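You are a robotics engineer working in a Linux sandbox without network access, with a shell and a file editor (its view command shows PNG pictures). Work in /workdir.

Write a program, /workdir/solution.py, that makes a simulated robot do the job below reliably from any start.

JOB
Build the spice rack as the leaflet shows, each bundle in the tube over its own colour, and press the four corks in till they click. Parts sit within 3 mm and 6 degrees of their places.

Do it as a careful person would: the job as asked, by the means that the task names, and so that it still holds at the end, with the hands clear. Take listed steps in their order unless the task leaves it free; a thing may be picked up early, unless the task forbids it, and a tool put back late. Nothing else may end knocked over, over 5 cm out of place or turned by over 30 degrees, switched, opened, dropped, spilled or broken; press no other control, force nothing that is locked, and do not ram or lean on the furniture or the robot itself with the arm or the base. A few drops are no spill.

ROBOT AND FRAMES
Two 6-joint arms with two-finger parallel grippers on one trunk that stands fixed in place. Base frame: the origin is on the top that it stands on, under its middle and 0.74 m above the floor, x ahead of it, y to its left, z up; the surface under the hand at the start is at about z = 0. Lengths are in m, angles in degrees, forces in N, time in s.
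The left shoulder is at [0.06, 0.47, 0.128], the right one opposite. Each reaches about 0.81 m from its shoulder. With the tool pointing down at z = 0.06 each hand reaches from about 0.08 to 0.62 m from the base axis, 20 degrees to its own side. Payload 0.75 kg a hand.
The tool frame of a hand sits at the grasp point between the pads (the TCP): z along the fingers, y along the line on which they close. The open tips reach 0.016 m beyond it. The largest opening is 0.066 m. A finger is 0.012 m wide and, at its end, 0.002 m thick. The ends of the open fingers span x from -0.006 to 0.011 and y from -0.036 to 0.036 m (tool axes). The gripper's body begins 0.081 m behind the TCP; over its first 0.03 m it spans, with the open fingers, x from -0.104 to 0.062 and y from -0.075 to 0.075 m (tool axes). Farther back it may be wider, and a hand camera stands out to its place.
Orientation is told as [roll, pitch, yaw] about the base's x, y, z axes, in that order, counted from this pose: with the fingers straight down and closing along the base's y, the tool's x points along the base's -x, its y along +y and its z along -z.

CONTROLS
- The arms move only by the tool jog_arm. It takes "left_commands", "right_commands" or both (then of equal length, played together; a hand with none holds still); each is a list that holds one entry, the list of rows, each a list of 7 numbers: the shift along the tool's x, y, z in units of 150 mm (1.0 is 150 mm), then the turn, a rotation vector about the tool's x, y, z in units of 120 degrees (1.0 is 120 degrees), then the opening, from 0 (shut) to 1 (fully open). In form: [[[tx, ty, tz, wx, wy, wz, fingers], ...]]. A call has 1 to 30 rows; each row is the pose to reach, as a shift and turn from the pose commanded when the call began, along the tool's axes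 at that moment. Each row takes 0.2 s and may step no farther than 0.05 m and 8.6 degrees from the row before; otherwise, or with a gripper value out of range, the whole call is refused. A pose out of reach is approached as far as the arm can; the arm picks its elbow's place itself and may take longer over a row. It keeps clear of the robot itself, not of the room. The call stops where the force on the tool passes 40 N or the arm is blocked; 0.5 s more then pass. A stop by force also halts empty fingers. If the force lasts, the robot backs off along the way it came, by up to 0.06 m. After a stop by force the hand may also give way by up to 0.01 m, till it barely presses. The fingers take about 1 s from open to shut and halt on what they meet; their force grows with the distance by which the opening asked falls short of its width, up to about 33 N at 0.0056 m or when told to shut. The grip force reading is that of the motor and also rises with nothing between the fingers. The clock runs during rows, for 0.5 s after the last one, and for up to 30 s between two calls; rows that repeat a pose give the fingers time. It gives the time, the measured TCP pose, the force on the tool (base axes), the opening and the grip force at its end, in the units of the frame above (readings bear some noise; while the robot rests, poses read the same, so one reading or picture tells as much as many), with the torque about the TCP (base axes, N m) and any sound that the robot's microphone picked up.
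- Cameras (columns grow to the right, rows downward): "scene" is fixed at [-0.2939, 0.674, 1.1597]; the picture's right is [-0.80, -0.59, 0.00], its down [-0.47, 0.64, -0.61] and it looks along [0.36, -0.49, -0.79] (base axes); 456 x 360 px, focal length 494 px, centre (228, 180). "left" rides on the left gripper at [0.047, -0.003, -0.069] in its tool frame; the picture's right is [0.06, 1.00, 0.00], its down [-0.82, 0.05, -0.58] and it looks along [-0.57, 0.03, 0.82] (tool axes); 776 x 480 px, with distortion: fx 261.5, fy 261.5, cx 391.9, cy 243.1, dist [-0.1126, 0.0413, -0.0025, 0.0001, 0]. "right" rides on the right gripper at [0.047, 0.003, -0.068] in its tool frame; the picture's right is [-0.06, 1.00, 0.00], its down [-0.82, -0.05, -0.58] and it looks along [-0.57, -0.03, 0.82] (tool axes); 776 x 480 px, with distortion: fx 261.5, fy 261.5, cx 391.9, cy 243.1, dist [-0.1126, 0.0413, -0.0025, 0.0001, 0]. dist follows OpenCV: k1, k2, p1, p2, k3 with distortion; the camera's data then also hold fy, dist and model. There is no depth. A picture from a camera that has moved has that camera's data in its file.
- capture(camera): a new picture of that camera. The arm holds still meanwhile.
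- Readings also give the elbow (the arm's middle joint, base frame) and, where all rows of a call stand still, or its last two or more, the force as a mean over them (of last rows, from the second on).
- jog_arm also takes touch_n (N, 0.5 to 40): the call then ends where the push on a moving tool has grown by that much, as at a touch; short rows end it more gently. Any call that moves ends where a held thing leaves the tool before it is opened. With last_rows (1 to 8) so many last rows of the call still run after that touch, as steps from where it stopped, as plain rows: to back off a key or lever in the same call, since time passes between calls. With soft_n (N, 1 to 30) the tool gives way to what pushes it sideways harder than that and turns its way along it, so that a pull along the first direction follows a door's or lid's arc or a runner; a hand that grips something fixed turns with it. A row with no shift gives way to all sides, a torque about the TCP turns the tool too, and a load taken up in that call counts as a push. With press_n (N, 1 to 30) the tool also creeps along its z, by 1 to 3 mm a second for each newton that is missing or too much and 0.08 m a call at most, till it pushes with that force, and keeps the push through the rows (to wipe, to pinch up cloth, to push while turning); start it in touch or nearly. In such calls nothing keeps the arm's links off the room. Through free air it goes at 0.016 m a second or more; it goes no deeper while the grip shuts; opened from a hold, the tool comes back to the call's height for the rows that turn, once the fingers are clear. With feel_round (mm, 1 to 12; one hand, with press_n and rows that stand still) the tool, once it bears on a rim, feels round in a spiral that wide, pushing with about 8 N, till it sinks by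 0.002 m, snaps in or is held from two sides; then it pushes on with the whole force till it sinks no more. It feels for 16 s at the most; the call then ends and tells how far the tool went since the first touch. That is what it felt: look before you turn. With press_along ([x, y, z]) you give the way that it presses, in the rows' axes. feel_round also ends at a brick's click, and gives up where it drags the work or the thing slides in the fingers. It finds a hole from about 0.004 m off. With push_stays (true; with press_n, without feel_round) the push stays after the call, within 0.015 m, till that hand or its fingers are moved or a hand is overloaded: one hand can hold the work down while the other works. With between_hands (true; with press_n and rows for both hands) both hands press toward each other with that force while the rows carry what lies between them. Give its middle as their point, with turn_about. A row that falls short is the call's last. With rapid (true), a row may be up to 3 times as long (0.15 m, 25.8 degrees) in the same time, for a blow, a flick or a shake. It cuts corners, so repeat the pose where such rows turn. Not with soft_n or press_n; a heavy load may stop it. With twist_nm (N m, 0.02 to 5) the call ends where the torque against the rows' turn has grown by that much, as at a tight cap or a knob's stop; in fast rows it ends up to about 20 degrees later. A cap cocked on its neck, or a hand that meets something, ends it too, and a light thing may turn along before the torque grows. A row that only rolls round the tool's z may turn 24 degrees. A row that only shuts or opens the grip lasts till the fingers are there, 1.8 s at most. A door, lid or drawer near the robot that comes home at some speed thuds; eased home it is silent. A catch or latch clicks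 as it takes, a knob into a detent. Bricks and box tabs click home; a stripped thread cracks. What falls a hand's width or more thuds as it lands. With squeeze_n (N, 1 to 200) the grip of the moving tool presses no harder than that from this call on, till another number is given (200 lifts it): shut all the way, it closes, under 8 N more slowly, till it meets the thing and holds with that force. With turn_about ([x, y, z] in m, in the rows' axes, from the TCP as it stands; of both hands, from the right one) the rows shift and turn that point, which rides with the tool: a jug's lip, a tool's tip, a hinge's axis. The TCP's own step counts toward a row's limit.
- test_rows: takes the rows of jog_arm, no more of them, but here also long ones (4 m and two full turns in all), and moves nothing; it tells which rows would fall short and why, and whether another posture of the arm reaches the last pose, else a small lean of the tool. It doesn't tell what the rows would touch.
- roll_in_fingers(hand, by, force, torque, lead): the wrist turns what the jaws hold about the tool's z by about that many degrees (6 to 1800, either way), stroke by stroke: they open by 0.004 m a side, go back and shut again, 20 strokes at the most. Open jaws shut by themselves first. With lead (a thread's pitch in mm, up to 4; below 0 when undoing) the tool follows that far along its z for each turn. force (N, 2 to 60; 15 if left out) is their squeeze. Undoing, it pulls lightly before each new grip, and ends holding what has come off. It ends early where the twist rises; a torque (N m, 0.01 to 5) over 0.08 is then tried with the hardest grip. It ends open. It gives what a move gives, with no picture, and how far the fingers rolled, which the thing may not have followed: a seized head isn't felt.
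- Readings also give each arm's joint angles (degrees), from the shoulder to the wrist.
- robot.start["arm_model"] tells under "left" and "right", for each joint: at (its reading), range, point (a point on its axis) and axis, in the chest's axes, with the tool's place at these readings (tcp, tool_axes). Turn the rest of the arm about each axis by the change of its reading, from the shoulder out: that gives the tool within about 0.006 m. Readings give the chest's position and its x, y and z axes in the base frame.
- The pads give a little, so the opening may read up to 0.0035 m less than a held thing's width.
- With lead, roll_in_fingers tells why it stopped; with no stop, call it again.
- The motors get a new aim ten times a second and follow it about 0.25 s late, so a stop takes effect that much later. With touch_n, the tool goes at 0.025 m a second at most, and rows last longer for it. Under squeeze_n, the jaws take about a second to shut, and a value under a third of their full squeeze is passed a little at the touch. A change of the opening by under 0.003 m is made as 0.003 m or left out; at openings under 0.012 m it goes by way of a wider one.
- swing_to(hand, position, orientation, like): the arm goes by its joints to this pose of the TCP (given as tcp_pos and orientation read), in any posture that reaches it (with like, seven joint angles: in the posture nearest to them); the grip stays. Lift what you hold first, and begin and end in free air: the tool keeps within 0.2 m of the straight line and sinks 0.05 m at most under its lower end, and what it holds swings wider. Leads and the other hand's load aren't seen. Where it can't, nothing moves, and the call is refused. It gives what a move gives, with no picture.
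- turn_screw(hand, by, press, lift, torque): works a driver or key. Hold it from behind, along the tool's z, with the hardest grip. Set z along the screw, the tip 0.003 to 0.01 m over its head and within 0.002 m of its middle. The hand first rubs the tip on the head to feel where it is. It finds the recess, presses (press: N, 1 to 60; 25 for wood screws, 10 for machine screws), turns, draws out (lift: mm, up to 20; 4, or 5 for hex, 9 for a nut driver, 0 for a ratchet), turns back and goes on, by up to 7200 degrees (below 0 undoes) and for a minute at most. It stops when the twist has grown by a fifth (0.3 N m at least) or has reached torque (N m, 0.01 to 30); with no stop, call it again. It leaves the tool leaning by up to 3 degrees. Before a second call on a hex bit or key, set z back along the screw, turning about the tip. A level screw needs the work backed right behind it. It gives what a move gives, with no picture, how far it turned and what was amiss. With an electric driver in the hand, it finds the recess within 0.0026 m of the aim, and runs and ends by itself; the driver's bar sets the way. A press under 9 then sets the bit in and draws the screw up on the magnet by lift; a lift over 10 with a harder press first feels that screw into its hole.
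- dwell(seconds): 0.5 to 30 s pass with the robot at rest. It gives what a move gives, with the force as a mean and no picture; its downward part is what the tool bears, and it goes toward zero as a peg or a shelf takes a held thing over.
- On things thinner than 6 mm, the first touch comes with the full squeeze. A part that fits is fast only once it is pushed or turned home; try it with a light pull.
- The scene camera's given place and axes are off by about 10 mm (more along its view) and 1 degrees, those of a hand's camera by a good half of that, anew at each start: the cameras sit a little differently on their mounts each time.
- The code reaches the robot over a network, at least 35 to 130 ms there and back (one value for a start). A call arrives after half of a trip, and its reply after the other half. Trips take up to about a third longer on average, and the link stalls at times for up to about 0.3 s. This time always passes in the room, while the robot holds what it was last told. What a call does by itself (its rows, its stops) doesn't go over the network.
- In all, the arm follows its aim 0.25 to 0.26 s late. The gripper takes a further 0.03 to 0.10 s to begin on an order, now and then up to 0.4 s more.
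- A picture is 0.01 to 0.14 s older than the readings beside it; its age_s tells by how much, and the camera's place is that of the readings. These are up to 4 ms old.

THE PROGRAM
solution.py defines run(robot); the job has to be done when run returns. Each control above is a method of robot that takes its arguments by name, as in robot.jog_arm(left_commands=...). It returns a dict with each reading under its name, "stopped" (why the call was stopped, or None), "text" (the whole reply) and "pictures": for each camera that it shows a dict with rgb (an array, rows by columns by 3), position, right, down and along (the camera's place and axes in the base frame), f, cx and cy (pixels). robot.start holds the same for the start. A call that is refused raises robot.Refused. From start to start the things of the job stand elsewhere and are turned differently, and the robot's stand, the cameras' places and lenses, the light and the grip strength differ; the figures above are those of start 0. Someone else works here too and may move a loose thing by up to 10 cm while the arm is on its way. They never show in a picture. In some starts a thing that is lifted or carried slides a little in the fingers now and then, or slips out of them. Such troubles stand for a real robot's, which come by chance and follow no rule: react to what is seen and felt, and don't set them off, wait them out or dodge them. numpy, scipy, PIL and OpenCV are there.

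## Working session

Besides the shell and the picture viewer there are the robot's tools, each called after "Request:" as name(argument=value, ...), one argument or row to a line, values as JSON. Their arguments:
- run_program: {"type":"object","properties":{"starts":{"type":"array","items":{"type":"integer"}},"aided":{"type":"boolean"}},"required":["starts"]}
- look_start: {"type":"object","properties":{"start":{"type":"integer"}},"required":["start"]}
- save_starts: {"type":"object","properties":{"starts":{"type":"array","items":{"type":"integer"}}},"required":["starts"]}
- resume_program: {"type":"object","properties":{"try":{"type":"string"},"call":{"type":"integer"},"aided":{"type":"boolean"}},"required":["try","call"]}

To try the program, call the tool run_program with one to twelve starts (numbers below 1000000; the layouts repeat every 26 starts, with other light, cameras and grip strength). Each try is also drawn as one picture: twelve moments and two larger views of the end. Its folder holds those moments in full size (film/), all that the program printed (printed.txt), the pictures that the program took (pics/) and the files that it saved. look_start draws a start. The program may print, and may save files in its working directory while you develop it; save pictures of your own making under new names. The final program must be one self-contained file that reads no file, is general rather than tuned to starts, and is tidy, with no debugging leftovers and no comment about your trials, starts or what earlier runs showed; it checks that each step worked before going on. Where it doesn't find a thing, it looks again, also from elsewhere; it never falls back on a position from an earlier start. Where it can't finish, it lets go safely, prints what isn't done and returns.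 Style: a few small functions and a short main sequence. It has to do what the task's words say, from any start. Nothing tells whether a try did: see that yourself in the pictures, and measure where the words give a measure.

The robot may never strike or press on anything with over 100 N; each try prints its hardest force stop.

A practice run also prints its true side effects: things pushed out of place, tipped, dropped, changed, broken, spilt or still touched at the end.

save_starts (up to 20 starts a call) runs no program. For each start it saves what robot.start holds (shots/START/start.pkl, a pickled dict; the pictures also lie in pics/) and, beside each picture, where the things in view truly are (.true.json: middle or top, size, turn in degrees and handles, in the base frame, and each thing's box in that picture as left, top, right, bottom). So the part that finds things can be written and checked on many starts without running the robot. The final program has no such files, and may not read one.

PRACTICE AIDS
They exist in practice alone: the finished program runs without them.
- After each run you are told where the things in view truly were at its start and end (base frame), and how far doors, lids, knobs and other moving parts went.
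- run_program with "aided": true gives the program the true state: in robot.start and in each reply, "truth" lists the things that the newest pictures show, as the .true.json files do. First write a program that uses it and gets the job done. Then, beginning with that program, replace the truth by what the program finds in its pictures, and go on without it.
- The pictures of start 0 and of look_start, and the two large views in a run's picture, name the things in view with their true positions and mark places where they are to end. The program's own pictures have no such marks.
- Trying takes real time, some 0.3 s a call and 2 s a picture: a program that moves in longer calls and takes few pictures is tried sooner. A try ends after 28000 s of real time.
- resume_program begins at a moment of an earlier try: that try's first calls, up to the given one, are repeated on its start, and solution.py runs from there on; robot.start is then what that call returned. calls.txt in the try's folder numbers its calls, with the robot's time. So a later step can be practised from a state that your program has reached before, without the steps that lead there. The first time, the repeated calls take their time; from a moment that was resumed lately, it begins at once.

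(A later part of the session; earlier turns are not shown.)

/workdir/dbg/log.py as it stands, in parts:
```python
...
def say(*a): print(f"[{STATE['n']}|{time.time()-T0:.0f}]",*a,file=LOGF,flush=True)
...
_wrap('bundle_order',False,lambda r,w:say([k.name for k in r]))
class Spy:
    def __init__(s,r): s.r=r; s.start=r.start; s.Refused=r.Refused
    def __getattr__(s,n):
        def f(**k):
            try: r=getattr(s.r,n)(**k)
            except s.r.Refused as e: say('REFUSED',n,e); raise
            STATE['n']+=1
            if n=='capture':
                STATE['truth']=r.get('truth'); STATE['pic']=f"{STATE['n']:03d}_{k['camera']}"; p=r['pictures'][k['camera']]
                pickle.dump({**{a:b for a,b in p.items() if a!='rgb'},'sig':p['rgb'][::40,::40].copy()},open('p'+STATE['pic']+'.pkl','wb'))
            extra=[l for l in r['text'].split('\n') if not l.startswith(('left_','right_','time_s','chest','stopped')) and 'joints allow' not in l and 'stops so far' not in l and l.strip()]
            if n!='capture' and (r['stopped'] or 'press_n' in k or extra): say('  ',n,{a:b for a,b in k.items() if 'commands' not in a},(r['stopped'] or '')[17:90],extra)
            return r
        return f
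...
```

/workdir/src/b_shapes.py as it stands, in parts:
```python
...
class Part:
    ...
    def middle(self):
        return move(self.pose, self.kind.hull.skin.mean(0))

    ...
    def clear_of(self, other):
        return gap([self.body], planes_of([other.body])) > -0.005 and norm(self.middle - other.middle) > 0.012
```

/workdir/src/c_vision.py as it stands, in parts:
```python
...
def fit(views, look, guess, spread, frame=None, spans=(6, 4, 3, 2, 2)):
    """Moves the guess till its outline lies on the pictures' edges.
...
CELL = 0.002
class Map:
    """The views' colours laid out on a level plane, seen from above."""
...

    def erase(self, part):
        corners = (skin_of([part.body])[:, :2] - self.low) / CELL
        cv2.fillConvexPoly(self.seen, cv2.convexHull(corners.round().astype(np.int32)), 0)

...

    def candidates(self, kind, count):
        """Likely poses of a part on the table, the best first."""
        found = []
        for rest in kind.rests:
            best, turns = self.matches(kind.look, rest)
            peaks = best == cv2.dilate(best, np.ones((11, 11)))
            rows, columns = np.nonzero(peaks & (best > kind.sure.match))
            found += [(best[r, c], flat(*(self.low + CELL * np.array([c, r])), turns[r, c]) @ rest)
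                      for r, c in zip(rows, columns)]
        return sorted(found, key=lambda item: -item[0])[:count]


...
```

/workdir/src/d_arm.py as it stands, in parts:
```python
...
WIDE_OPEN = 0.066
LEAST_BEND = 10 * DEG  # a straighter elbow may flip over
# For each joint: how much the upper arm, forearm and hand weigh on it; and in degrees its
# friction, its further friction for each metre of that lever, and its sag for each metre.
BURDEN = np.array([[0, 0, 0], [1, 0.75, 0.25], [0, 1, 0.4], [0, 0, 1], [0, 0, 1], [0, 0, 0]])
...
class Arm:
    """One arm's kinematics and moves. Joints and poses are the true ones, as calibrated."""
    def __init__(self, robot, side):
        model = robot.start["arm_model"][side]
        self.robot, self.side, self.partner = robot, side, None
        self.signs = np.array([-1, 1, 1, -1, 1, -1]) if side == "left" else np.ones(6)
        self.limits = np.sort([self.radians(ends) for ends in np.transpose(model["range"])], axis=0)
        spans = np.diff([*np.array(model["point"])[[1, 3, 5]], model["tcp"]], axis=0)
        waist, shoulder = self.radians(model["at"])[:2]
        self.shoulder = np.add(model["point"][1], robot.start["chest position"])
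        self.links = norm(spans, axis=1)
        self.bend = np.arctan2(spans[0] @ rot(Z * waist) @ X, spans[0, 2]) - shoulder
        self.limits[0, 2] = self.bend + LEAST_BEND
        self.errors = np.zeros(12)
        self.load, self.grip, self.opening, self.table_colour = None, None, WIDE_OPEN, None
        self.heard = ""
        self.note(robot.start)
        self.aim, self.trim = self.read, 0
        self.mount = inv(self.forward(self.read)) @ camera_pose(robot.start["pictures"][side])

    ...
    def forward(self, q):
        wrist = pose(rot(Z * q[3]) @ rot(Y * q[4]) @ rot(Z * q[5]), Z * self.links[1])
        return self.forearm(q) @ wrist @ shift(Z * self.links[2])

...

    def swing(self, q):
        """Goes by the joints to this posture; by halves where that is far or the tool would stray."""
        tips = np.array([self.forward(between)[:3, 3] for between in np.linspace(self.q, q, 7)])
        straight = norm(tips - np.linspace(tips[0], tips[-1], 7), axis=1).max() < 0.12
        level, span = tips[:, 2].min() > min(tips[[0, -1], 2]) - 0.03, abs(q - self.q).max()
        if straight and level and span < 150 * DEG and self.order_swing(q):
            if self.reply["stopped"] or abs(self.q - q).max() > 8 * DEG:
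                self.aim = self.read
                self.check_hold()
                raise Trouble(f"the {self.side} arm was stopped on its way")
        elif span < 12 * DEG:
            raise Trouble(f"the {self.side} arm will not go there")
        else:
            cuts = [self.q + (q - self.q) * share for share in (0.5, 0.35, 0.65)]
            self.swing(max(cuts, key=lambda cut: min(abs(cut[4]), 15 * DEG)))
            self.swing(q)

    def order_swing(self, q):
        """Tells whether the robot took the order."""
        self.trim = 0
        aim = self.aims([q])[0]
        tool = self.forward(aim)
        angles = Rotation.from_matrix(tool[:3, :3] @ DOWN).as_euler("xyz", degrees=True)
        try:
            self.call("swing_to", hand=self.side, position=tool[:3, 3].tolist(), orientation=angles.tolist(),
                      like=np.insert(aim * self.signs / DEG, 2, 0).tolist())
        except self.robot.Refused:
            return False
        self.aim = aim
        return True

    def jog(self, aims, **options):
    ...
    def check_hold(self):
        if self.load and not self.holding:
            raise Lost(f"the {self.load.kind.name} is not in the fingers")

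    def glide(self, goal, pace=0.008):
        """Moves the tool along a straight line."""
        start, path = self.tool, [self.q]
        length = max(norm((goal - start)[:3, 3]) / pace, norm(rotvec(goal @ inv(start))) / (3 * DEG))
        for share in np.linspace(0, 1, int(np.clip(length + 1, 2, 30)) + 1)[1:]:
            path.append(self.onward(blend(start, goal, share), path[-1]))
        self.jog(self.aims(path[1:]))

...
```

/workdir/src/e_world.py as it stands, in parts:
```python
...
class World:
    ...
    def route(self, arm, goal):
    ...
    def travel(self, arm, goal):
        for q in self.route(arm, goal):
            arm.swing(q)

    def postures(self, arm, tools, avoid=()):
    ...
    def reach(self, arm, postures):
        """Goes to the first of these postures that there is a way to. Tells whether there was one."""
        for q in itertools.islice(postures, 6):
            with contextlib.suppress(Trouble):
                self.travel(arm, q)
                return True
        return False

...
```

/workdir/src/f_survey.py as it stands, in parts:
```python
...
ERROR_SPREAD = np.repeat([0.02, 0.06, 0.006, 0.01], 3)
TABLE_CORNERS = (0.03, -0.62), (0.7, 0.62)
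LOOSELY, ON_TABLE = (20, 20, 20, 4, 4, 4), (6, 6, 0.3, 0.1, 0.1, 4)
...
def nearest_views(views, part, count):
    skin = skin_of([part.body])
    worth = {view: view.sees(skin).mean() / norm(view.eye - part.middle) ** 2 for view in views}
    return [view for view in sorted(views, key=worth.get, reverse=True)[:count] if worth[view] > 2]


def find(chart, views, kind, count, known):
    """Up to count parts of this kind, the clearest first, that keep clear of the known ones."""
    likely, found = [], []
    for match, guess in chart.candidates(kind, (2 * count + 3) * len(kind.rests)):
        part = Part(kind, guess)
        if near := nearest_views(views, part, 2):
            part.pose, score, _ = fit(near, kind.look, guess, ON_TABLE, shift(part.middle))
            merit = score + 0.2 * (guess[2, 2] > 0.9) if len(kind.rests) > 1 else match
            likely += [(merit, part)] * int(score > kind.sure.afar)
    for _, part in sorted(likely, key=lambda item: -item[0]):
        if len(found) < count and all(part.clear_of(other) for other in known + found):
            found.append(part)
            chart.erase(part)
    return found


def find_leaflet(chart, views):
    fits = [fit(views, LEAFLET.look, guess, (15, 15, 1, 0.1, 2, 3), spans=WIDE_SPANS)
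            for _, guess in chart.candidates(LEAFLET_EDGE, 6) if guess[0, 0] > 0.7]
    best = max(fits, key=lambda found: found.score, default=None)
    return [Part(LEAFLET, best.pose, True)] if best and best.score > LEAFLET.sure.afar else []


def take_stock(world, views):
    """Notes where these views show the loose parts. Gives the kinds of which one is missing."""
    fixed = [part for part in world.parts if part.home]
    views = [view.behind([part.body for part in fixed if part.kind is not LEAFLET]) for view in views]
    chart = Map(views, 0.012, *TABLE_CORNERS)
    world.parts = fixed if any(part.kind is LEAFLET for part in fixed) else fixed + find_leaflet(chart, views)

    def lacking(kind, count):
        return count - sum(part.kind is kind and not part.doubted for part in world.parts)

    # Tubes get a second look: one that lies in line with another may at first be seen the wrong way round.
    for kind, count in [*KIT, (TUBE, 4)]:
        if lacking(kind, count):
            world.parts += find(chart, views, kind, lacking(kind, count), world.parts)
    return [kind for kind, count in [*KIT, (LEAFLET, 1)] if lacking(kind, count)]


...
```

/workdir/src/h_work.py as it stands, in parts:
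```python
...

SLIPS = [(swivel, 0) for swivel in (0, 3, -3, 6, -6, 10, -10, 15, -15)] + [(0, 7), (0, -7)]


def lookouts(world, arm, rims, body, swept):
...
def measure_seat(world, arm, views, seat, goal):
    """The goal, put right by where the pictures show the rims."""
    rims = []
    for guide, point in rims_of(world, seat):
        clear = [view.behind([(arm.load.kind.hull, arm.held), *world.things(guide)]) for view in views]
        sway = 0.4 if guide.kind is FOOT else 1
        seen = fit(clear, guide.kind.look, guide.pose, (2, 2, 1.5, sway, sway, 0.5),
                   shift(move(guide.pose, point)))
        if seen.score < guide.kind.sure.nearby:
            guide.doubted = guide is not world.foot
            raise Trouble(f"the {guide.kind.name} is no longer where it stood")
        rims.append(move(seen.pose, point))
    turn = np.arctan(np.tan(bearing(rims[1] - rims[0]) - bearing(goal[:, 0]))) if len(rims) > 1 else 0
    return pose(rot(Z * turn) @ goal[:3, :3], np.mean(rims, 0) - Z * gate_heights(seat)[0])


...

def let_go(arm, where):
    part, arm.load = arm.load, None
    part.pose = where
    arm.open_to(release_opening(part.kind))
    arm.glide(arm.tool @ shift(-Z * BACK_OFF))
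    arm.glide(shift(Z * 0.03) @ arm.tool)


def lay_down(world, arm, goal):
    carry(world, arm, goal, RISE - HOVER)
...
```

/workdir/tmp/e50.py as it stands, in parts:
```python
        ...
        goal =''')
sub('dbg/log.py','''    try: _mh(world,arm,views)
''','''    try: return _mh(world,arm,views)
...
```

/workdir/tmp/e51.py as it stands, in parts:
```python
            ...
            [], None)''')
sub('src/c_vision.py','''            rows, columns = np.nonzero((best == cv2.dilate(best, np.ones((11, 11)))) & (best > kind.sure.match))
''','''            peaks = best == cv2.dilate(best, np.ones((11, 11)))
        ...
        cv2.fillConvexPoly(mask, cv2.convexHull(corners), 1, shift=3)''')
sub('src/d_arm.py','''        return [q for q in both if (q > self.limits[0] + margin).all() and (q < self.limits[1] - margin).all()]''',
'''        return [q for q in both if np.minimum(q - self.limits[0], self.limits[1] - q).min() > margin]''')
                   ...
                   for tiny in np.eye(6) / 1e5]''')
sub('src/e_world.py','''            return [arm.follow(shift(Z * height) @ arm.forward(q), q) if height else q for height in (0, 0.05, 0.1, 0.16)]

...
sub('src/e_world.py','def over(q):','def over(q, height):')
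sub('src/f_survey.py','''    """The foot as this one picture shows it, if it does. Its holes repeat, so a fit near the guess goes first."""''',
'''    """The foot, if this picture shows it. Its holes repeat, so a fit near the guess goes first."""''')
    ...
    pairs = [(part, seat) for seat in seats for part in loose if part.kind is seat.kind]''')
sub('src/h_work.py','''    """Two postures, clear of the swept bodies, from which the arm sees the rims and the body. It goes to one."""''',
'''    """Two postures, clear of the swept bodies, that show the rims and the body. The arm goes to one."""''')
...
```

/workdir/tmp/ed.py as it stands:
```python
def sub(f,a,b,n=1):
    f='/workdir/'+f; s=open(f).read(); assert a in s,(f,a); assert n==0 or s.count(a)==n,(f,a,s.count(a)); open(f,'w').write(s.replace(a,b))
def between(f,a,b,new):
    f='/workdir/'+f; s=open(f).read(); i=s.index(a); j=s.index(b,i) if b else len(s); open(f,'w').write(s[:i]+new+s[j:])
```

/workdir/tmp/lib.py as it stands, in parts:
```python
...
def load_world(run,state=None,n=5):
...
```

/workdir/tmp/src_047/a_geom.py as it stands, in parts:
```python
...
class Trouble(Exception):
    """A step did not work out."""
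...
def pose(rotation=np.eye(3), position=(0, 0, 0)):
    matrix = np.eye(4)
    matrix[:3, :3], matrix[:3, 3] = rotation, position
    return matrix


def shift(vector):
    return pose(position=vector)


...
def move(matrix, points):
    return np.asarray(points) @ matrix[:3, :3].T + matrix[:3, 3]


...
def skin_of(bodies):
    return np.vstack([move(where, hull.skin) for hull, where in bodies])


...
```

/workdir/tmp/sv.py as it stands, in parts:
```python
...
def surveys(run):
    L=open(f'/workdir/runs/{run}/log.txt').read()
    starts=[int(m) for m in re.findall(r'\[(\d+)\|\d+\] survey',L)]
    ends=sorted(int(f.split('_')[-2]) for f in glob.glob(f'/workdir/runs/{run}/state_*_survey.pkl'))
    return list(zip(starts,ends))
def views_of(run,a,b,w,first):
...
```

```bash
cd /workdir; grep -h "plan " runs/04[579]*/log.txt | sed 's/.*above \[ *//' | awk '{print $2}' | sort -n | head -5 | tr '\n' ' '; cd tmp; cat > e52.py <<'E'
from ed import *
between('src/d_arm.py','    def swing(self, q):','    def order_swing','''    def swing(self, q):
        """Goes by the joints to this posture, by halves where need be. Tells whether it got there."""
        tips = np.array([self.forward(between)[:3, 3] for between in np.linspace(self.q, q, 7)])
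        straight = norm(tips - np.linspace(tips[0], tips[-1], 7), axis=1).max() < 0.12
        level, span = tips[:, 2].min() > min(tips[[0, -1], 2]) - 0.03, abs(q - self.q).max()
        if straight and level and span < 150 * DEG and self.order_swing(q):
            return abs(self.q - q).max() < 8 * DEG
        cuts = [self.q + (q - self.q) * share for share in (0.5, 0.35, 0.65)]
        cut = max(cuts, key=lambda cut: min(abs(cut[4]), 15 * DEG))
        return span > 12 * DEG and self.swing(cut) and self.swing(q)

''')
sub('src/d_arm.py','''        self.aim = aim
        return True
''','''        self.aim = self.read if self.reply["stopped"] else aim
        self.check_hold()
        if self.reply["stopped"]:
            raise Trouble(f"the {self.side} arm was stopped on its way")
        return True
''')
sub('src/e_world.py','''        for q in self.route(arm, goal):
            arm.swing(q)
''','''        for _ in range(3):
            if all(arm.swing(q) for q in self.route(arm, goal)):
                return
        raise Trouble(f"the {arm.side} arm will not go there")
''')
sub('src/d_arm.py','''LEAST_BEND = 10 * DEG  # a straighter elbow may flip over
''','''LEAST_BEND = 10 * DEG  # a straighter elbow may flip over
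MOST_LEAN = 60 * DEG  # of the upper arm backward, which keeps the elbow out of the room
''')
sub('src/d_arm.py','''        self.limits[0, 2] = self.bend + LEAST_BEND''','''        self.limits[0, 1:3] = -MOST_LEAN, self.bend + LEAST_BEND''')
# let go
sub('src/h_work.py','''    arm.glide(shift(Z * 0.03) @ arm.tool)


def lay_down''','''    lift(arm)


def lay_down''')
sub('src/h_work.py','''def let_go(arm, where):''','''def lift(arm):
    """Raises the hand a little, if the arm reaches that far."""
    with contextlib.suppress(Trouble):
        arm.glide(shift(Z * 0.03) @ arm.tool)


def let_go(arm, where):''')
sub('src/h_work.py','''    with contextlib.suppress(Trouble):
        arm.glide(shift(Z * 0.03) @ arm.tool)
    for spot in''','''    lift(arm)
    for spot in''')
# faint tube
sub('src/h_work.py','''        if seen.score < guide.kind.sure.nearby:
            guide.doubted = guide is not world.foot
            raise Trouble(f"the {guide.kind.name} is no longer where it stood")
        rims.append(move(seen.pose, point))
''','''        if seen.score < (FAINT_GLASS if guide.kind is TUBE else guide.kind.sure.nearby):
            guide.doubted = guide is not world.foot
            raise Trouble(f"the {guide.kind.name} is no longer where it stood")
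        rims.append(move(seen.pose if seen.score > guide.kind.sure.nearby else guide.pose, point))
''')
sub('src/h_work.py','''[(0, 7), (0, -7)]
''','''[(0, 7), (0, -7)]
FAINT_GLASS = 0.08  # a fit this poor still shows that a tube stands there, though not exactly where
''')
# second look
sub('src/c_vision.py','''    def erase(self, part):
        corners = (skin_of([part.body])[:, :2] - self.low) / CELL''','''    def erase(self, body):
        corners = (skin_of([body])[:, :2] - self.low) / CELL''')
sub('src/c_vision.py','''    def candidates(self, kind, count):''','''    def candidates(self, kind, count, strictness=1):''')
sub('src/c_vision.py','''(best > kind.sure.match))''','''(best > kind.sure.match * strictness))''')
between('src/f_survey.py','def find(chart','def find_leaflet','''def find(chart, views, kind, count, known, strictness):
    """Up to count parts of this kind, the clearest first, that keep clear of the known ones.

    Where the colours match poorly, as under a sheen, the outline has to fit well."""
    likely, found = [], []
    for match, guess in chart.candidates(kind, (2 * count + 3) * len(kind.rests), strictness):
        part = Part(kind, guess)
        if near := nearest_views(views, part, 2):
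            part.pose, score, _ = fit(near, kind.look, guess, ON_TABLE, shift(part.middle))
            merit = score + (0.2 * (guess[2, 2] > 0.9) if len(kind.rests) > 1 else 2 * match)
            if score > (kind.sure.afar if match > kind.sure.match else max(kind.sure.afar, 0.42)):
                likely.append((merit, part))
    for _, part in sorted(likely, key=lambda item: -item[0]):
        if len(found) < count and all(part.clear_of(other) for other in known + found):
            found.append(part)
            chart.erase(part.body)
    return found


''')
sub('src/f_survey.py','''    # Tubes get a second look: one that lies in line with another may at first be seen the wrong way round.
    for kind, count in [*KIT, (TUBE, 4)]:
        if lacking(kind, count):
            world.parts += find(chart, views, kind, lacking(kind, count), world.parts)
''','''    for strictness, (kind, count) in itertools.product((1, 0.4), KIT):
        if lacking(kind, count):
            world.parts += find(chart, views, kind, lacking(kind, count), world.parts, strictness)
''')
sub('src/f_survey.py','''    chart = Map(views, 0.012, *TABLE_CORNERS)
    world.parts =''','''    chart = Map(views, 0.012, *TABLE_CORNERS)
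    for body in world.fixed:
        chart.erase(body)
    world.parts =''')
sub('src/f_survey.py','TABLE_CORNERS = (0.03, -0.62), (0.7, 0.62)','TABLE_CORNERS = (0.03, -0.62), (0.7, 0.62)')
sub('dbg/log.py','''class Spy:''','''_swing=Arm.swing
def swing(self,q):
    q0=self.q; r=_swing(self,q)
    if not r: say('SWING MISS',self.side,q0/DEG,q/DEG,self.q/DEG)
    return r
Arm.swing=swing
class Spy:''')
E
python e52.py; cd ..; python build.py log; cat > tmp/sv2.py <<'E'
import sys
__name__='x'
exec(open('/workdir/tmp/sv.py').read())
for run in sys.argv[1:]:
  for i,(a,b) in enumerate(surveys(run)[:3 if run>'049' else 1]):
    w=load_world(run,b); views=views_of(run,a,b,w,i==0); old=[p for p in w.parts if not p.home]
    w.parts=[p for p in w.parts if p.home]
    miss=take_stock(w,views[:10 if i==0 else 11]); n=1
    if miss and len(views)>11: miss=take_stock(w,views); n=2
    new=[p for p in w.parts if not p.home]
    d=lambda A,B:[(p.kind.name,tuple(int(x) for x in p.middle[:2]*1000),round(float(p.pose[2,2]),1)) for p in A if not any(p.kind is o.kind and norm(p.middle-o.middle)<.008 and abs(p.pose[2,2]-o.pose[2,2])<.2 for o in B)]
    print(run,i,n,len(views),[k.name for k in miss],'gone',d(old,new),'new',d(new,old),flush=True)
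E
cd tmp; export OMP_NUM_THREADS=1 OPENBLAS_NUM_THREADS=1; ls -d ../runs/04[79]_* | xargs -n1 basename | timeout 570 xargs -P 2 -n1 python sv2.py 2>&1 | grep -v "\[\] gone \[\] new \[\]" | cut -c1-220
```

```text
-24. -22. -20. -20. -19. 1774 lines
047_start32 0 1 20 [] gone [] new [('tube', (278, -330), 0.0)]
049_start57 0 1 20 [] gone [] new [('post', (235, -407), 0.0)]
049_start57 1 1 20 [] gone [] new [('post', (235, -408), -0.0)]
049_start57 2 1 20 [] gone [] new [('post', (235, -408), -0.0)]
049_start61 1 1 10 [] gone [('cork', (576, -240), 0.3)] new [('cork', (571, -237), 1.0)]
```

Request:
run_program(
  starts=[54,56,58,62,64,69,70,71,72,73,74,83],
)

```text
start 54: the program ran to its end; ended at 1515 s after 903 calls; force stops 0; side effects: none; picture: runs/051_start54/film.png
truly, at the start (base frame, m): basalt foot middle [0.346, 0.011, 0.017], turned -171.0 degrees; rack post middle [0.292, 0.361, 0.011], turned -1.0 degrees; rack post middle [0.22, -0.279, 0.011], turned 88.0 degrees; rack rail middle [0.196, 0.401, 0.008], turned -89.0 degrees; spice tube middle [0.241, -0.186, 0.013], turned 93.0 degrees; spice tube middle [0.265, -0.14, 0.013], turned 90.0 degrees; spice tube middle [0.253, -0.093, 0.013], turned 89.0 degrees; spice tube middle [0.441, -0.171, 0.013], turned 89.0 degrees; vanilla bundle middle [0.256, -0.234, 0.008], turned 88.0 degrees; cinnamon bundle middle [0.426, -0.089, 0.008], turned 89.0 degrees; lemongrass bundle middle [0.435, -0.13, 0.008], turned 90.0 degrees; vetiver bundle middle [0.421, -0.219, 0.008], turned 89.0 degrees; tube cork middle [0.301, -0.429, 0.013], turned -52.0 degrees; tube cork middle [0.556, -0.215, 0.013], turned -65.0 degrees; tube cork middle [0.214, 0.185, 0.013], turned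 -19.0 degrees; tube cork middle [0.402, 0.422, 0.013], turned 101.0 degrees
truly, at the end (base frame, m): basalt foot middle [0.346, 0.011, 0.017], turned -171.0 degrees; rack post middle [0.237, -0.006, 0.063], turned 40.0 degrees; rack rail middle [0.346, 0.011, 0.101], turned 9.0 degrees; spice tube middle [0.369, 0.014, 0.093], turned 169.0 degrees; spice tube middle [0.278, 0.0, 0.093], turned 26.0 degrees; spice tube middle [0.324, 0.007, 0.093], turned 160.0 degrees; vanilla bundle middle [0.414, 0.022, 0.085], turned 45.0 degrees; cinnamon bundle middle [0.37, 0.016, 0.085], turned 166.0 degrees; lemongrass bundle middle [0.323, 0.009, 0.085], turned -10.0 degrees; vetiver bundle middle [0.277, -0.002, 0.085], turned -132.0 degrees; tube cork middle [0.324, 0.007, 0.174], turned -164.0 degrees; tube cork middle [0.369, 0.014, 0.174], turned 126.0 degrees
Setback: the cork is no longer where it lay.
The rack is built and all four corks have clicked.

start 56: the program ran to its end; ended at 1449 s after 831 calls; force stops 0; side effects: none; picture: runs/051_start56/film.png
truly, at the start (base frame, m): basalt foot middle [0.351, -0.033, 0.017], turned -159.0 degrees; rack post middle [0.266, 0.253, 0.011], turned -29.0 degrees; rack post middle [0.229, -0.43, 0.011], turned 86.0 degrees; rack rail middle [0.317, 0.122, 0.008], turned -176.0 degrees; spice tube middle [0.259, -0.335, 0.013], turned 88.0 degrees; spice tube middle [0.265, -0.29, 0.013], turned 90.0 degrees; spice tube middle [0.353, -0.192, 0.013], turned 91.0 degrees; spice tube middle [0.445, -0.33, 0.013], turned 90.0 degrees; vanilla bundle middle [0.22, -0.383, 0.008], turned 89.0 degrees; cinnamon bundle middle [0.435, -0.24, 0.008], turned 90.0 degrees; lemongrass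 bundle middle [0.429, -0.275, 0.008], turned 90.0 degrees; vetiver bundle middle [0.451, -0.39, 0.008], turned 101.0 degrees; tube cork middle [0.38, -0.508, 0.013], turned -136.0 degrees; tube cork middle [0.588, -0.421, 0.013], turned 157.0 degrees; tube cork middle [0.221, -0.222, 0.013], turned 75.0 degrees; tube cork middle [0.298, 0.369, 0.013], turned 149.0 degrees
truly, at the end (base frame, m): basalt foot middle [0.351, -0.033, 0.017], turned -159.0 degrees; rack post middle [0.453, 0.007, 0.063], turned -13.0 degrees; rack post middle [0.248, -0.072, 0.063], turned 41.0 degrees; rack rail middle [0.351, -0.032, 0.101], turned -159.0 degrees; spice tube middle [0.329, -0.04, 0.093], turned -174.0 degrees; spice tube middle [0.372, -0.024, 0.093], turned -176.0 degrees; spice tube middle [0.415, -0.007, 0.093], turned -168.0 degrees; spice tube middle [0.286, -0.057, 0.093], turned 176.0 degrees; vanilla bundle middle [0.416, -0.008, 0.085], turned -176.0 degrees; cinnamon bundle middle [0.371, -0.024, 0.085], turned 4.0 degrees; lemongrass bundle middle [0.328, -0.041, 0.085], turned 51.0 degrees; vetiver bundle middle [0.286, -0.056, 0.085], turned -142.0 degrees; tube cork middle [0.372, -0.024, 0.174], turned 92.0 degrees; tube cork middle [0.329, -0.04, 0.174], turned -165.0 degrees; tube cork middle [0.286, -0.057, 0.174], turned 1.0 degrees; tube cork middle [0.415, -0.007, 0.174], turned -101.0 degrees
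The rack is built and all four corks have clicked.

start 58: the program ran to its end; ended at 2002 s after 1099 calls; force stops 2, the hardest at 52 N; side effects: none; picture: runs/051_start58/film.png
truly, at the start (base frame, m): basalt foot middle [0.329, -0.042, 0.017], turned -176.0 degrees; rack post middle [0.377, 0.283, 0.011], turned 0.0 degrees; rack post middle [0.213, -0.441, 0.011], turned -98.0 degrees; rack rail middle [0.195, 0.218, 0.008], turned -83.0 degrees; spice tube middle [0.265, -0.33, 0.013], turned 90.0 degrees; spice tube middle [0.302, -0.173, 0.013], turned 108.0 degrees; spice tube middle [0.221, -0.277, 0.013], turned 91.0 degrees; spice tube middle [0.458, -0.323, 0.013], turned 92.0 degrees; vanilla bundle middle [0.259, -0.37, 0.008], turned 89.0 degrees; cinnamon bundle middle [0.428, -0.246, 0.008], turned 92.0 degrees; lemongrass bundle middle [0.431, -0.282, 0.008], turned 89.0 degrees; vetiver bundle middle [0.446, -0.375, 0.008], turned 88.0 degrees; tube cork middle [0.389, -0.451, 0.013], turned 175.0 degrees; tube cork middle [0.559, -0.418, 0.013], turned 76.0 degrees; tube cork middle [0.275, 0.271, 0.013], turned 101.0 degrees; tube cork middle [0.345, 0.088, 0.013], turned 12.0 degrees
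truly, at the end (base frame, m): basalt foot middle [0.329, -0.041, 0.017], turned -175.0 degrees; rack post middle [0.439, -0.033, 0.063], turned 15.0 degrees; rack post middle [0.219, -0.05, 0.063], turned 81.0 degrees; rack rail middle [0.329, -0.042, 0.101], turned -175.0 degrees; spice tube middle [0.352, -0.04, 0.093], turned 172.0 degrees; spice tube middle [0.306, -0.043, 0.093], turned 180.0 degrees; spice tube middle [0.398, -0.036, 0.093], turned -180.0 degrees; spice tube middle [0.26, -0.047, 0.093], turned -176.0 degrees; vanilla bundle middle [0.396, -0.037, 0.085], turned -159.0 degrees; cinnamon bundle middle [0.351, -0.04, 0.085], turned 44.0 degrees; lemongrass bundle middle [0.308, -0.043, 0.085], turned 164.0 degrees; vetiver bundle middle [0.262, -0.046, 0.085], turned 19.0 degrees; tube cork middle [0.26, -0.047, 0.174], turned 105.0 degrees; tube cork middle [0.352, -0.04, 0.174], turned 120.0 degrees; tube cork middle [0.306, -0.043, 0.174], turned -153.0 degrees; tube cork middle [0.398, -0.036, 0.174], turned 43.0 degrees
Setback: the post is no longer where it stood.
The post is not on the table, so it is taken to be in its seat.
Setback: the cork is no longer where it lay.
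The rack is built and all four corks have clicked.

start 62: the program ran to its end; ended at 1371 s after 802 calls; force stops 0; side effects: none; picture: runs/051_start62/film.png
truly, at the start (base frame, m): basalt foot middle [0.391, -0.059, 0.017], turned -117.0 degrees; rack post middle [0.299, 0.19, 0.011], turned 2.0 degrees; rack post middle [0.274, -0.452, 0.011], turned 122.0 degrees; rack rail middle [0.203, 0.264, 0.008], turned -93.0 degrees; spice tube middle [0.261, -0.338, 0.013], turned 87.0 degrees; spice tube middle [0.265, -0.29, 0.013], turned 90.0 degrees; spice tube middle [0.196, -0.187, 0.013], turned 100.0 degrees; spice tube middle [0.448, -0.329, 0.013], turned 92.0 degrees; vanilla bundle middle [0.24, -0.387, 0.008], turned 93.0 degrees; cinnamon bundle middle [0.424, -0.232, 0.008], turned 79.0 degrees; lemongrass bundle middle [0.429, -0.282, 0.008], turned 90.0 degrees; vetiver bundle middle [0.412, -0.43, 0.008], turned 112.0 degrees; tube cork middle [0.254, -0.117, 0.013], turned -8.0 degrees; tube cork middle [0.369, 0.357, 0.013], turned -158.0 degrees; tube cork middle [0.405, 0.133, 0.013], turned 160.0 degrees; spice rack leaflet middle [0.618, -0.08, 0.133], turned -90.0 degrees
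truly, at the end (base frame, m): basalt foot middle [0.391, -0.059, 0.017], turned -117.0 degrees; rack post middle [0.442, 0.038, 0.063], turned 6.0 degrees; rack post middle [0.34, -0.157, 0.063], turned 51.0 degrees; rack rail middle [0.391, -0.06, 0.101], turned -117.0 degrees; spice tube middle [0.423, 0.002, 0.093], turned -163.0 degrees; spice tube middle [0.402, -0.039, 0.093], turned -149.0 degrees; spice tube middle [0.359, -0.12, 0.093], turned 69.0 degrees; spice tube middle [0.38, -0.08, 0.093], turned -143.0 degrees; vanilla bundle middle [0.424, 0.004, 0.085], turned -171.0 degrees; cinnamon bundle middle [0.4, -0.037, 0.085], turned 79.0 degrees; lemongrass bundle middle [0.381, -0.08, 0.085], turned -56.0 degrees; vetiver bundle middle [0.358, -0.121, 0.085], turned -154.0 degrees; tube cork middle [0.423, 0.002, 0.174], turned 3.0 degrees; tube cork middle [0.359, -0.12, 0.174], turned -2.0 degrees; tube cork middle [0.38, -0.08, 0.174], turned -33.0 degrees; tube cork middle [0.402, -0.039, 0.174], turned -97.0 degrees
The rack is built and all four corks have clicked.

start 64: the program ran to its end; ended at 1523 s after 880 calls; force stops 0; side effects: none; picture: runs/051_start64/film.png
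truly, at the start (base frame, m): basalt foot middle [0.361, 0.026, 0.017], turned -93.0 degrees; rack post middle [0.273, 0.238, 0.011], turned 5.0 degrees; rack post middle [0.246, -0.344, 0.011], turned -177.0 degrees; rack rail middle [0.192, 0.389, 0.008], turned -87.0 degrees; spice tube middle [0.265, -0.23, 0.013], turned 90.0 degrees; spice tube middle [0.196, -0.095, 0.013], turned 81.0 degrees; spice tube middle [0.257, -0.17, 0.013], turned 91.0 degrees; spice tube middle [0.456, -0.229, 0.013], turned 91.0 degrees; vanilla bundle middle [0.219, -0.268, 0.008], turned 88.0 degrees; cinnamon bundle middle [0.435, -0.14, 0.008], turned 90.0 degrees; lemongrass bundle middle [0.428, -0.18, 0.008], turned 96.0 degrees; vetiver bundle middle [0.422, -0.283, 0.008], turned 99.0 degrees; tube cork middle [0.326, -0.395, 0.013], turned 84.0 degrees; tube cork middle [0.536, -0.278, 0.013], turned 70.0 degrees; tube cork middle [0.346, 0.287, 0.013], turned -136.0 degrees; tube cork middle [0.265, 0.1, 0.013], turned 180.0 degrees
truly, at the end (base frame, m): basalt foot middle [0.361, 0.026, 0.017], turned -93.0 degrees; rack post middle [0.366, 0.136, 0.063], turned 54.0 degrees; rack post middle [0.356, -0.084, 0.063], turned 129.0 degrees; rack rail middle [0.361, 0.026, 0.101], turned 87.0 degrees; spice tube middle [0.364, 0.095, 0.093], turned 120.0 degrees; spice tube middle [0.362, 0.049, 0.093], turned 99.0 degrees; spice tube middle [0.36, 0.003, 0.093], turned 103.0 degrees; spice tube middle [0.358, -0.042, 0.093], turned 164.0 degrees; vanilla bundle middle [0.364, 0.096, 0.085], turned 132.0 degrees; cinnamon bundle middle [0.362, 0.047, 0.085], turned 79.0 degrees; lemongrass bundle middle [0.362, 0.003, 0.085], turned -155.0 degrees; vetiver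 bundle middle [0.358, -0.043, 0.085], turned -166.0 degrees; tube cork middle [0.358, -0.042, 0.174], turned -34.0 degrees; tube cork middle [0.364, 0.095, 0.174], turned 138.0 degrees; tube cork middle [0.36, 0.003, 0.174], turned 76.0 degrees; tube cork middle [0.362, 0.049, 0.174], turned 96.0 degrees
The rack is built and all four corks have clicked.

start 69: the program ran to its end; ended at 1493 s after 863 calls; force stops 1, the hardest at 40 N; side effects: none; picture: runs/051_start69/film.png
truly, at the start (base frame, m): basalt foot middle [0.336, 0.052, 0.017], turned 27.0 degrees; rack post middle [0.292, 0.375, 0.011], turned 7.0 degrees; rack post middle [0.343, -0.339, 0.011], turned 102.0 degrees; rack rail middle [0.207, 0.307, 0.008], turned -87.0 degrees; spice tube middle [0.265, -0.23, 0.013], turned 90.0 degrees; spice tube middle [0.265, -0.19, 0.013], turned 90.0 degrees; spice tube middle [0.197, -0.135, 0.013], turned 91.0 degrees; spice tube middle [0.462, -0.232, 0.013], turned 93.0 degrees; vanilla bundle middle [0.218, -0.284, 0.008], turned 90.0 degrees; cinnamon bundle middle [0.422, -0.113, 0.008], turned 69.0 degrees; lemongrass bundle middle [0.428, -0.184, 0.008], turned 90.0 degrees; vetiver bundle middle [0.45, -0.279, 0.008], turned 84.0 degrees; tube cork middle [0.202, -0.37, 0.013], turned 168.0 degrees; tube cork middle [0.587, -0.274, 0.013], turned 98.0 degrees; tube cork middle [0.286, 0.234, 0.013], turned 36.0 degrees; tube cork middle [0.392, 0.227, 0.013], turned -10.0 degrees
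truly, at the end (base frame, m): basalt foot middle [0.336, 0.052, 0.017], turned 27.0 degrees; rack post middle [0.237, 0.003, 0.063], turned 15.0 degrees; rack post middle [0.434, 0.101, 0.063], turned 105.0 degrees; rack rail middle [0.336, 0.052, 0.101], turned 27.0 degrees; spice tube middle [0.315, 0.041, 0.093], turned 179.0 degrees; spice tube middle [0.357, 0.062, 0.093], turned -164.0 degrees; spice tube middle [0.398, 0.083, 0.093], turned -167.0 degrees; spice tube middle [0.274, 0.021, 0.093], turned 132.0 degrees; vanilla bundle middle [0.276, 0.022, 0.085], turned -127.0 degrees; cinnamon bundle middle [0.316, 0.043, 0.085], turned 56.0 degrees; lemongrass bundle middle [0.358, 0.064, 0.085], turned 31.0 degrees; vetiver bundle middle [0.4, 0.083, 0.085], turned 18.0 degrees; tube cork middle [0.274, 0.021, 0.174], turned 27.0 degrees; tube cork middle [0.357, 0.062, 0.174], turned 93.0 degrees; tube cork middle [0.398, 0.083, 0.174], turned 169.0 degrees; tube cork middle [0.315, 0.041, 0.174], turned -75.0 degrees
The rack is built and all four corks have clicked.

start 70: the program ran to its end; ended at 1441 s after 844 calls; force stops 0; side effects: none; picture: runs/051_start70/film.png
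truly, at the start (base frame, m): basalt foot middle [0.291, 0.007, 0.017], turned -17.0 degrees; rack post middle [0.29, 0.379, 0.011], turned 30.0 degrees; rack post middle [0.277, -0.333, 0.011], turned 104.0 degrees; rack rail middle [0.211, 0.323, 0.008], turned -88.0 degrees; spice tube middle [0.224, -0.235, 0.013], turned 87.0 degrees; spice tube middle [0.265, -0.19, 0.013], turned 90.0 degrees; spice tube middle [0.224, -0.122, 0.013], turned 87.0 degrees; spice tube middle [0.429, -0.239, 0.013], turned 88.0 degrees; vanilla bundle middle [0.25, -0.279, 0.008], turned 90.0 degrees; cinnamon bundle middle [0.417, -0.115, 0.008], turned 101.0 degrees; lemongrass bundle middle [0.433, -0.191, 0.008], turned 86.0 degrees; vetiver bundle middle [0.432, -0.281, 0.008], turned 92.0 degrees; tube cork middle [0.233, -0.393, 0.013], turned -92.0 degrees; tube cork middle [0.58, -0.262, 0.013], turned 131.0 degrees; tube cork middle [0.26, 0.134, 0.013], turned -112.0 degrees; tube cork middle [0.4, 0.178, 0.013], turned 35.0 degrees
truly, at the end (base frame, m): basalt foot middle [0.291, 0.007, 0.017], turned -17.0 degrees; rack post middle [0.186, 0.04, 0.063], turned 25.0 degrees; rack post middle [0.396, -0.025, 0.063], turned 61.0 degrees; rack rail middle [0.29, 0.008, 0.101], turned -17.0 degrees; spice tube middle [0.269, 0.014, 0.093], turned 119.0 degrees; spice tube middle [0.313, 0.0, 0.093], turned 116.0 degrees; spice tube middle [0.357, -0.013, 0.093], turned 153.0 degrees; spice tube middle [0.225, 0.027, 0.093], turned 149.0 degrees; vanilla bundle middle [0.224, 0.025, 0.085], turned -121.0 degrees; cinnamon bundle middle [0.269, 0.012, 0.085], turned 54.0 degrees; lemongrass bundle middle [0.315, 0.0, 0.085], turned 68.0 degrees; vetiver bundle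 middle [0.357, -0.011, 0.085], turned 54.0 degrees; tube cork middle [0.313, 0.001, 0.174], turned 98.0 degrees; tube cork middle [0.357, -0.013, 0.174], turned 169.0 degrees; tube cork middle [0.269, 0.014, 0.174], turned 2.0 degrees; tube cork middle [0.225, 0.027, 0.174], turned 168.0 degrees
The rack is built and all four corks have clicked.

start 71: the program ran to its end; ended at 1585 s after 952 calls; force stops 1, the hardest at 40 N; side effects: none; picture: runs/051_start71/film.png
truly, at the start (base frame, m): basalt foot middle [0.319, 0.048, 0.017], turned -82.0 degrees; rack post middle [0.362, 0.382, 0.011], turned -18.0 degrees; rack post middle [0.284, -0.367, 0.011], turned 88.0 degrees; rack rail middle [0.194, 0.342, 0.008], turned -90.0 degrees; spice tube middle [0.262, -0.24, 0.013], turned 88.0 degrees; spice tube middle [0.265, -0.19, 0.013], turned 90.0 degrees; spice tube middle [0.271, -0.14, 0.013], turned 87.0 degrees; spice tube middle [0.442, -0.224, 0.013], turned 93.0 degrees; vanilla bundle middle [0.245, -0.318, 0.008], turned 88.0 degrees; cinnamon bundle middle [0.436, -0.141, 0.008], turned 93.0 degrees; lemongrass bundle middle [0.435, -0.18, 0.008], turned 90.0 degrees; vetiver bundle middle [0.46, -0.316, 0.008], turned 95.0 degrees; tube cork middle [0.374, -0.4, 0.013], turned 114.0 degrees; tube cork middle [0.587, -0.286, 0.013], turned -10.0 degrees; tube cork middle [0.406, 0.239, 0.013], turned -68.0 degrees; tube cork middle [0.416, 0.128, 0.013], turned 101.0 degrees
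truly, at the end (base frame, m): basalt foot middle [0.319, 0.048, 0.017], turned -82.0 degrees; rack post middle [0.304, 0.156, 0.063], turned -162.0 degrees; rack post middle [0.335, -0.062, 0.063], turned 148.0 degrees; rack rail middle [0.32, 0.047, 0.101], turned 98.0 degrees; spice tube middle [0.31, 0.116, 0.093], turned 129.0 degrees; spice tube middle [0.316, 0.07, 0.093], turned 130.0 degrees; spice tube middle [0.329, -0.021, 0.093], turned 169.0 degrees; spice tube middle [0.323, 0.024, 0.093], turned -158.0 degrees; vanilla bundle middle [0.312, 0.117, 0.085], turned 129.0 degrees; cinnamon bundle middle [0.316, 0.068, 0.085], turned 102.0 degrees; lemongrass bundle middle [0.322, 0.026, 0.085], turned -24.0 degrees; vetiver bundle middle [0.33, -0.021, 0.085], turned -148.0 degrees; tube cork middle [0.329, -0.021, 0.174], turned -2.0 degrees; tube cork middle [0.31, 0.116, 0.174], turned -65.0 degrees; tube cork middle [0.316, 0.07, 0.174], turned -61.0 degrees; tube cork middle [0.323, 0.024, 0.174], turned 139.0 degrees
The rack is built and all four corks have clicked.

start 72: the program ran to its end; ended at 1479 s after 885 calls; force stops 0; side effects: none; picture: runs/051_start72/film.png
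truly, at the start (base frame, m): basalt foot middle [0.398, 0.037, 0.017], turned 89.0 degrees; rack post middle [0.291, 0.227, 0.011], turned 11.0 degrees; rack post middle [0.252, -0.349, 0.011], turned 120.0 degrees; rack rail middle [0.205, 0.399, 0.008], turned -89.0 degrees; spice tube middle [0.269, -0.235, 0.013], turned 88.0 degrees; spice tube middle [0.265, -0.19, 0.013], turned 90.0 degrees; spice tube middle [0.245, -0.138, 0.013], turned 90.0 degrees; spice tube middle [0.445, -0.23, 0.013], turned 90.0 degrees; vanilla bundle middle [0.219, -0.28, 0.008], turned 94.0 degrees; cinnamon bundle middle [0.41, -0.129, 0.008], turned 96.0 degrees; lemongrass bundle middle [0.433, -0.186, 0.008], turned 92.0 degrees; vetiver bundle middle [0.416, -0.302, 0.008], turned 86.0 degrees; tube cork middle [0.398, -0.376, 0.013], turned 25.0 degrees; tube cork middle [0.548, -0.311, 0.013], turned -169.0 degrees; tube cork middle [0.257, -0.054, 0.013], turned 108.0 degrees; tube cork middle [0.267, 0.058, 0.013], turned 86.0 degrees
truly, at the end (base frame, m): basalt foot middle [0.398, 0.037, 0.017], turned 89.0 degrees; rack post middle [0.4, 0.147, 0.063], turned 40.0 degrees; rack post middle [0.396, -0.073, 0.063], turned 79.0 degrees; rack rail middle [0.398, 0.036, 0.101], turned 89.0 degrees; spice tube middle [0.4, 0.105, 0.093], turned 117.0 degrees; spice tube middle [0.399, 0.059, 0.093], turned 115.0 degrees; spice tube middle [0.398, 0.014, 0.093], turned 103.0 degrees; spice tube middle [0.397, -0.032, 0.093], turned 103.0 degrees; vanilla bundle middle [0.397, -0.03, 0.085], turned -146.0 degrees; cinnamon bundle middle [0.397, 0.016, 0.085], turned 16.0 degrees; lemongrass bundle middle [0.399, 0.059, 0.085], turned -91.0 degrees; vetiver bundle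 middle [0.401, 0.105, 0.085], turned 148.0 degrees; tube cork middle [0.398, 0.014, 0.174], turned -56.0 degrees; tube cork middle [0.397, -0.032, 0.174], turned -174.0 degrees; tube cork middle [0.399, 0.059, 0.174], turned 103.0 degrees; tube cork middle [0.4, 0.105, 0.174], turned -70.0 degrees
The rack is built and all four corks have clicked.

start 73: the program ran to its end; ended at 1411 s after 834 calls; force stops 0; side effects: none; picture: runs/051_start73/film.png
truly, at the start (base frame, m): basalt foot middle [0.295, 0.112, 0.017], turned 175.0 degrees; rack post middle [0.229, 0.394, 0.011], turned 18.0 degrees; rack post middle [0.208, -0.297, 0.011], turned 95.0 degrees; rack rail middle [0.314, 0.462, 0.008], turned -90.0 degrees; spice tube middle [0.255, -0.186, 0.013], turned 94.0 degrees; spice tube middle [0.265, -0.14, 0.013], turned 90.0 degrees; spice tube middle [0.254, 0.027, 0.013], turned 89.0 degrees; spice tube middle [0.445, -0.18, 0.013], turned 90.0 degrees; vanilla bundle middle [0.364, -0.271, 0.008], turned 91.0 degrees; cinnamon bundle middle [0.436, -0.062, 0.008], turned 98.0 degrees; lemongrass bundle middle [0.435, -0.13, 0.008], turned 90.0 degrees; vetiver bundle middle [0.415, -0.23, 0.008], turned 90.0 degrees; tube cork middle [0.322, -0.337, 0.013], turned 72.0 degrees; tube cork middle [0.571, -0.194, 0.013], turned -114.0 degrees; tube cork middle [0.45, 0.232, 0.013], turned 153.0 degrees; spice rack leaflet middle [0.618, 0.07, 0.133], turned -90.0 degrees
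truly, at the end (base frame, m): basalt foot middle [0.295, 0.112, 0.017], turned 175.0 degrees; rack post middle [0.185, 0.121, 0.063], turned 32.0 degrees; rack post middle [0.405, 0.103, 0.063], turned 74.0 degrees; rack rail middle [0.295, 0.112, 0.101], turned 175.0 degrees; spice tube middle [0.227, 0.117, 0.093], turned 146.0 degrees; spice tube middle [0.272, 0.114, 0.093], turned 130.0 degrees; spice tube middle [0.364, 0.106, 0.093], turned 173.0 degrees; spice tube middle [0.318, 0.111, 0.093], turned -172.0 degrees; vanilla bundle middle [0.364, 0.108, 0.085], turned -168.0 degrees; cinnamon bundle middle [0.316, 0.11, 0.085], turned -40.0 degrees; lemongrass bundle middle [0.27, 0.115, 0.085], turned -30.0 degrees; vetiver bundle middle [0.227, 0.117, 0.085], turned -165.0 degrees; tube cork middle [0.227, 0.117, 0.174], turned -31.0 degrees; tube cork middle [0.364, 0.106, 0.174], turned -120.0 degrees; tube cork middle [0.318, 0.111, 0.174], turned 93.0 degrees; tube cork middle [0.272, 0.114, 0.174], turned 7.0 degrees
The rack is built and all four corks have clicked.

start 74: the program ran to its end; ended at 1575 s after 930 calls; force stops 1, the hardest at 40 N; side effects: none; picture: runs/051_start74/film.png
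truly, at the start (base frame, m): basalt foot middle [0.311, -0.037, 0.017], turned -41.0 degrees; rack post middle [0.261, 0.303, 0.011], turned 0.0 degrees; rack post middle [0.232, -0.404, 0.011], turned 86.0 degrees; rack rail middle [0.204, 0.322, 0.008], turned -93.0 degrees; spice tube middle [0.265, -0.28, 0.013], turned 90.0 degrees; spice tube middle [0.265, -0.24, 0.013], turned 90.0 degrees; spice tube middle [0.251, -0.186, 0.013], turned 91.0 degrees; spice tube middle [0.448, -0.281, 0.013], turned 88.0 degrees; vanilla bundle middle [0.24, -0.353, 0.008], turned 80.0 degrees; cinnamon bundle middle [0.416, -0.192, 0.008], turned 86.0 degrees; lemongrass bundle middle [0.435, -0.23, 0.008], turned 90.0 degrees; vetiver bundle middle [0.411, -0.37, 0.008], turned 102.0 degrees; tube cork middle [0.261, -0.46, 0.013], turned 12.0 degrees; tube cork middle [0.588, -0.302, 0.013], turned -161.0 degrees; tube cork middle [0.334, 0.293, 0.013], turned -31.0 degrees; tube cork middle [0.311, 0.168, 0.013], turned 164.0 degrees
truly, at the end (base frame, m): basalt foot middle [0.311, -0.037, 0.017], turned -41.0 degrees; rack post middle [0.228, 0.035, 0.063], turned 31.0 degrees; rack post middle [0.394, -0.109, 0.063], turned 133.0 degrees; rack rail middle [0.311, -0.037, 0.101], turned 139.0 degrees; spice tube middle [0.364, -0.082, 0.093], turned -131.0 degrees; spice tube middle [0.328, -0.051, 0.093], turned 169.0 degrees; spice tube middle [0.294, -0.022, 0.093], turned 145.0 degrees; spice tube middle [0.259, 0.008, 0.093], turned 117.0 degrees; vanilla bundle middle [0.259, 0.009, 0.085], turned -162.0 degrees; cinnamon bundle middle [0.292, -0.022, 0.085], turned 130.0 degrees; lemongrass bundle middle [0.328, -0.054, 0.085], turned 25.0 degrees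; vetiver bundle middle [0.366, -0.082, 0.085], turned -116.0 degrees; tube cork middle [0.364, -0.082, 0.174], turned -91.0 degrees; tube cork middle [0.328, -0.052, 0.174], turned -163.0 degrees; tube cork middle [0.294, -0.022, 0.174], turned 117.0 degrees; tube cork middle [0.259, 0.008, 0.174], turned 113.0 degrees
Setback: the post could not be gripped.
The rack is built and all four corks have clicked.

start 83: the program ran to its end; ended at 1653 s after 987 calls; force stops 1, the hardest at 40 N; side effects: none; picture: runs/051_start83/film.png
truly, at the start (base frame, m): basalt foot middle [0.298, -0.024, 0.017], turned -90.0 degrees; rack post middle [0.222, 0.263, 0.011], turned 18.0 degrees; rack post middle [0.231, -0.408, 0.011], turned -127.0 degrees; rack rail middle [0.328, 0.302, 0.008], turned 78.0 degrees; spice tube middle [0.215, -0.28, 0.013], turned 90.0 degrees; spice tube middle [0.215, -0.24, 0.013], turned 90.0 degrees; spice tube middle [0.2, -0.191, 0.013], turned 92.0 degrees; spice tube middle [0.395, -0.28, 0.013], turned 90.0 degrees; vanilla bundle middle [0.194, -0.326, 0.008], turned 82.0 degrees; cinnamon bundle middle [0.378, -0.2, 0.008], turned 91.0 degrees; lemongrass bundle middle [0.385, -0.237, 0.008], turned 88.0 degrees; vetiver bundle middle [0.384, -0.334, 0.008], turned 85.0 degrees; tube cork middle [0.32, -0.427, 0.013], turned 164.0 degrees; tube cork middle [0.49, -0.339, 0.013], turned 28.0 degrees; tube cork middle [0.404, 0.051, 0.013], turned 105.0 degrees; tube cork middle [0.213, 0.012, 0.013], turned -54.0 degrees
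truly, at the end (base frame, m): basalt foot middle [0.298, -0.024, 0.017], turned -90.0 degrees; rack post middle [0.297, 0.086, 0.063], turned 35.0 degrees; rack post middle [0.299, -0.134, 0.063], turned 135.0 degrees; rack rail middle [0.298, -0.023, 0.101], turned -89.0 degrees; spice tube middle [0.298, -0.001, 0.093], turned 126.0 degrees; spice tube middle [0.299, -0.093, 0.093], turned 75.0 degrees; spice tube middle [0.299, -0.046, 0.093], turned -144.0 degrees; spice tube middle [0.298, 0.045, 0.093], turned 125.0 degrees; vanilla bundle middle [0.297, 0.047, 0.085], turned -140.0 degrees; cinnamon bundle middle [0.299, 0.0, 0.085], turned 105.0 degrees; lemongrass bundle middle [0.301, -0.046, 0.085], turned 78.0 degrees; vetiver bundle middle [0.301, -0.092, 0.085], turned 58.0 degrees; tube cork middle [0.299, -0.046, 0.174], turned -146.0 degrees; tube cork middle [0.298, -0.001, 0.174], turned 71.0 degrees; tube cork middle [0.298, 0.045, 0.174], turned -145.0 degrees; tube cork middle [0.299, -0.093, 0.174], turned 63.0 degrees
Setback: the tube is no longer where it lay.
Setback: the tube is not in the fingers.
The rack is built and all four corks have clicked.
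```

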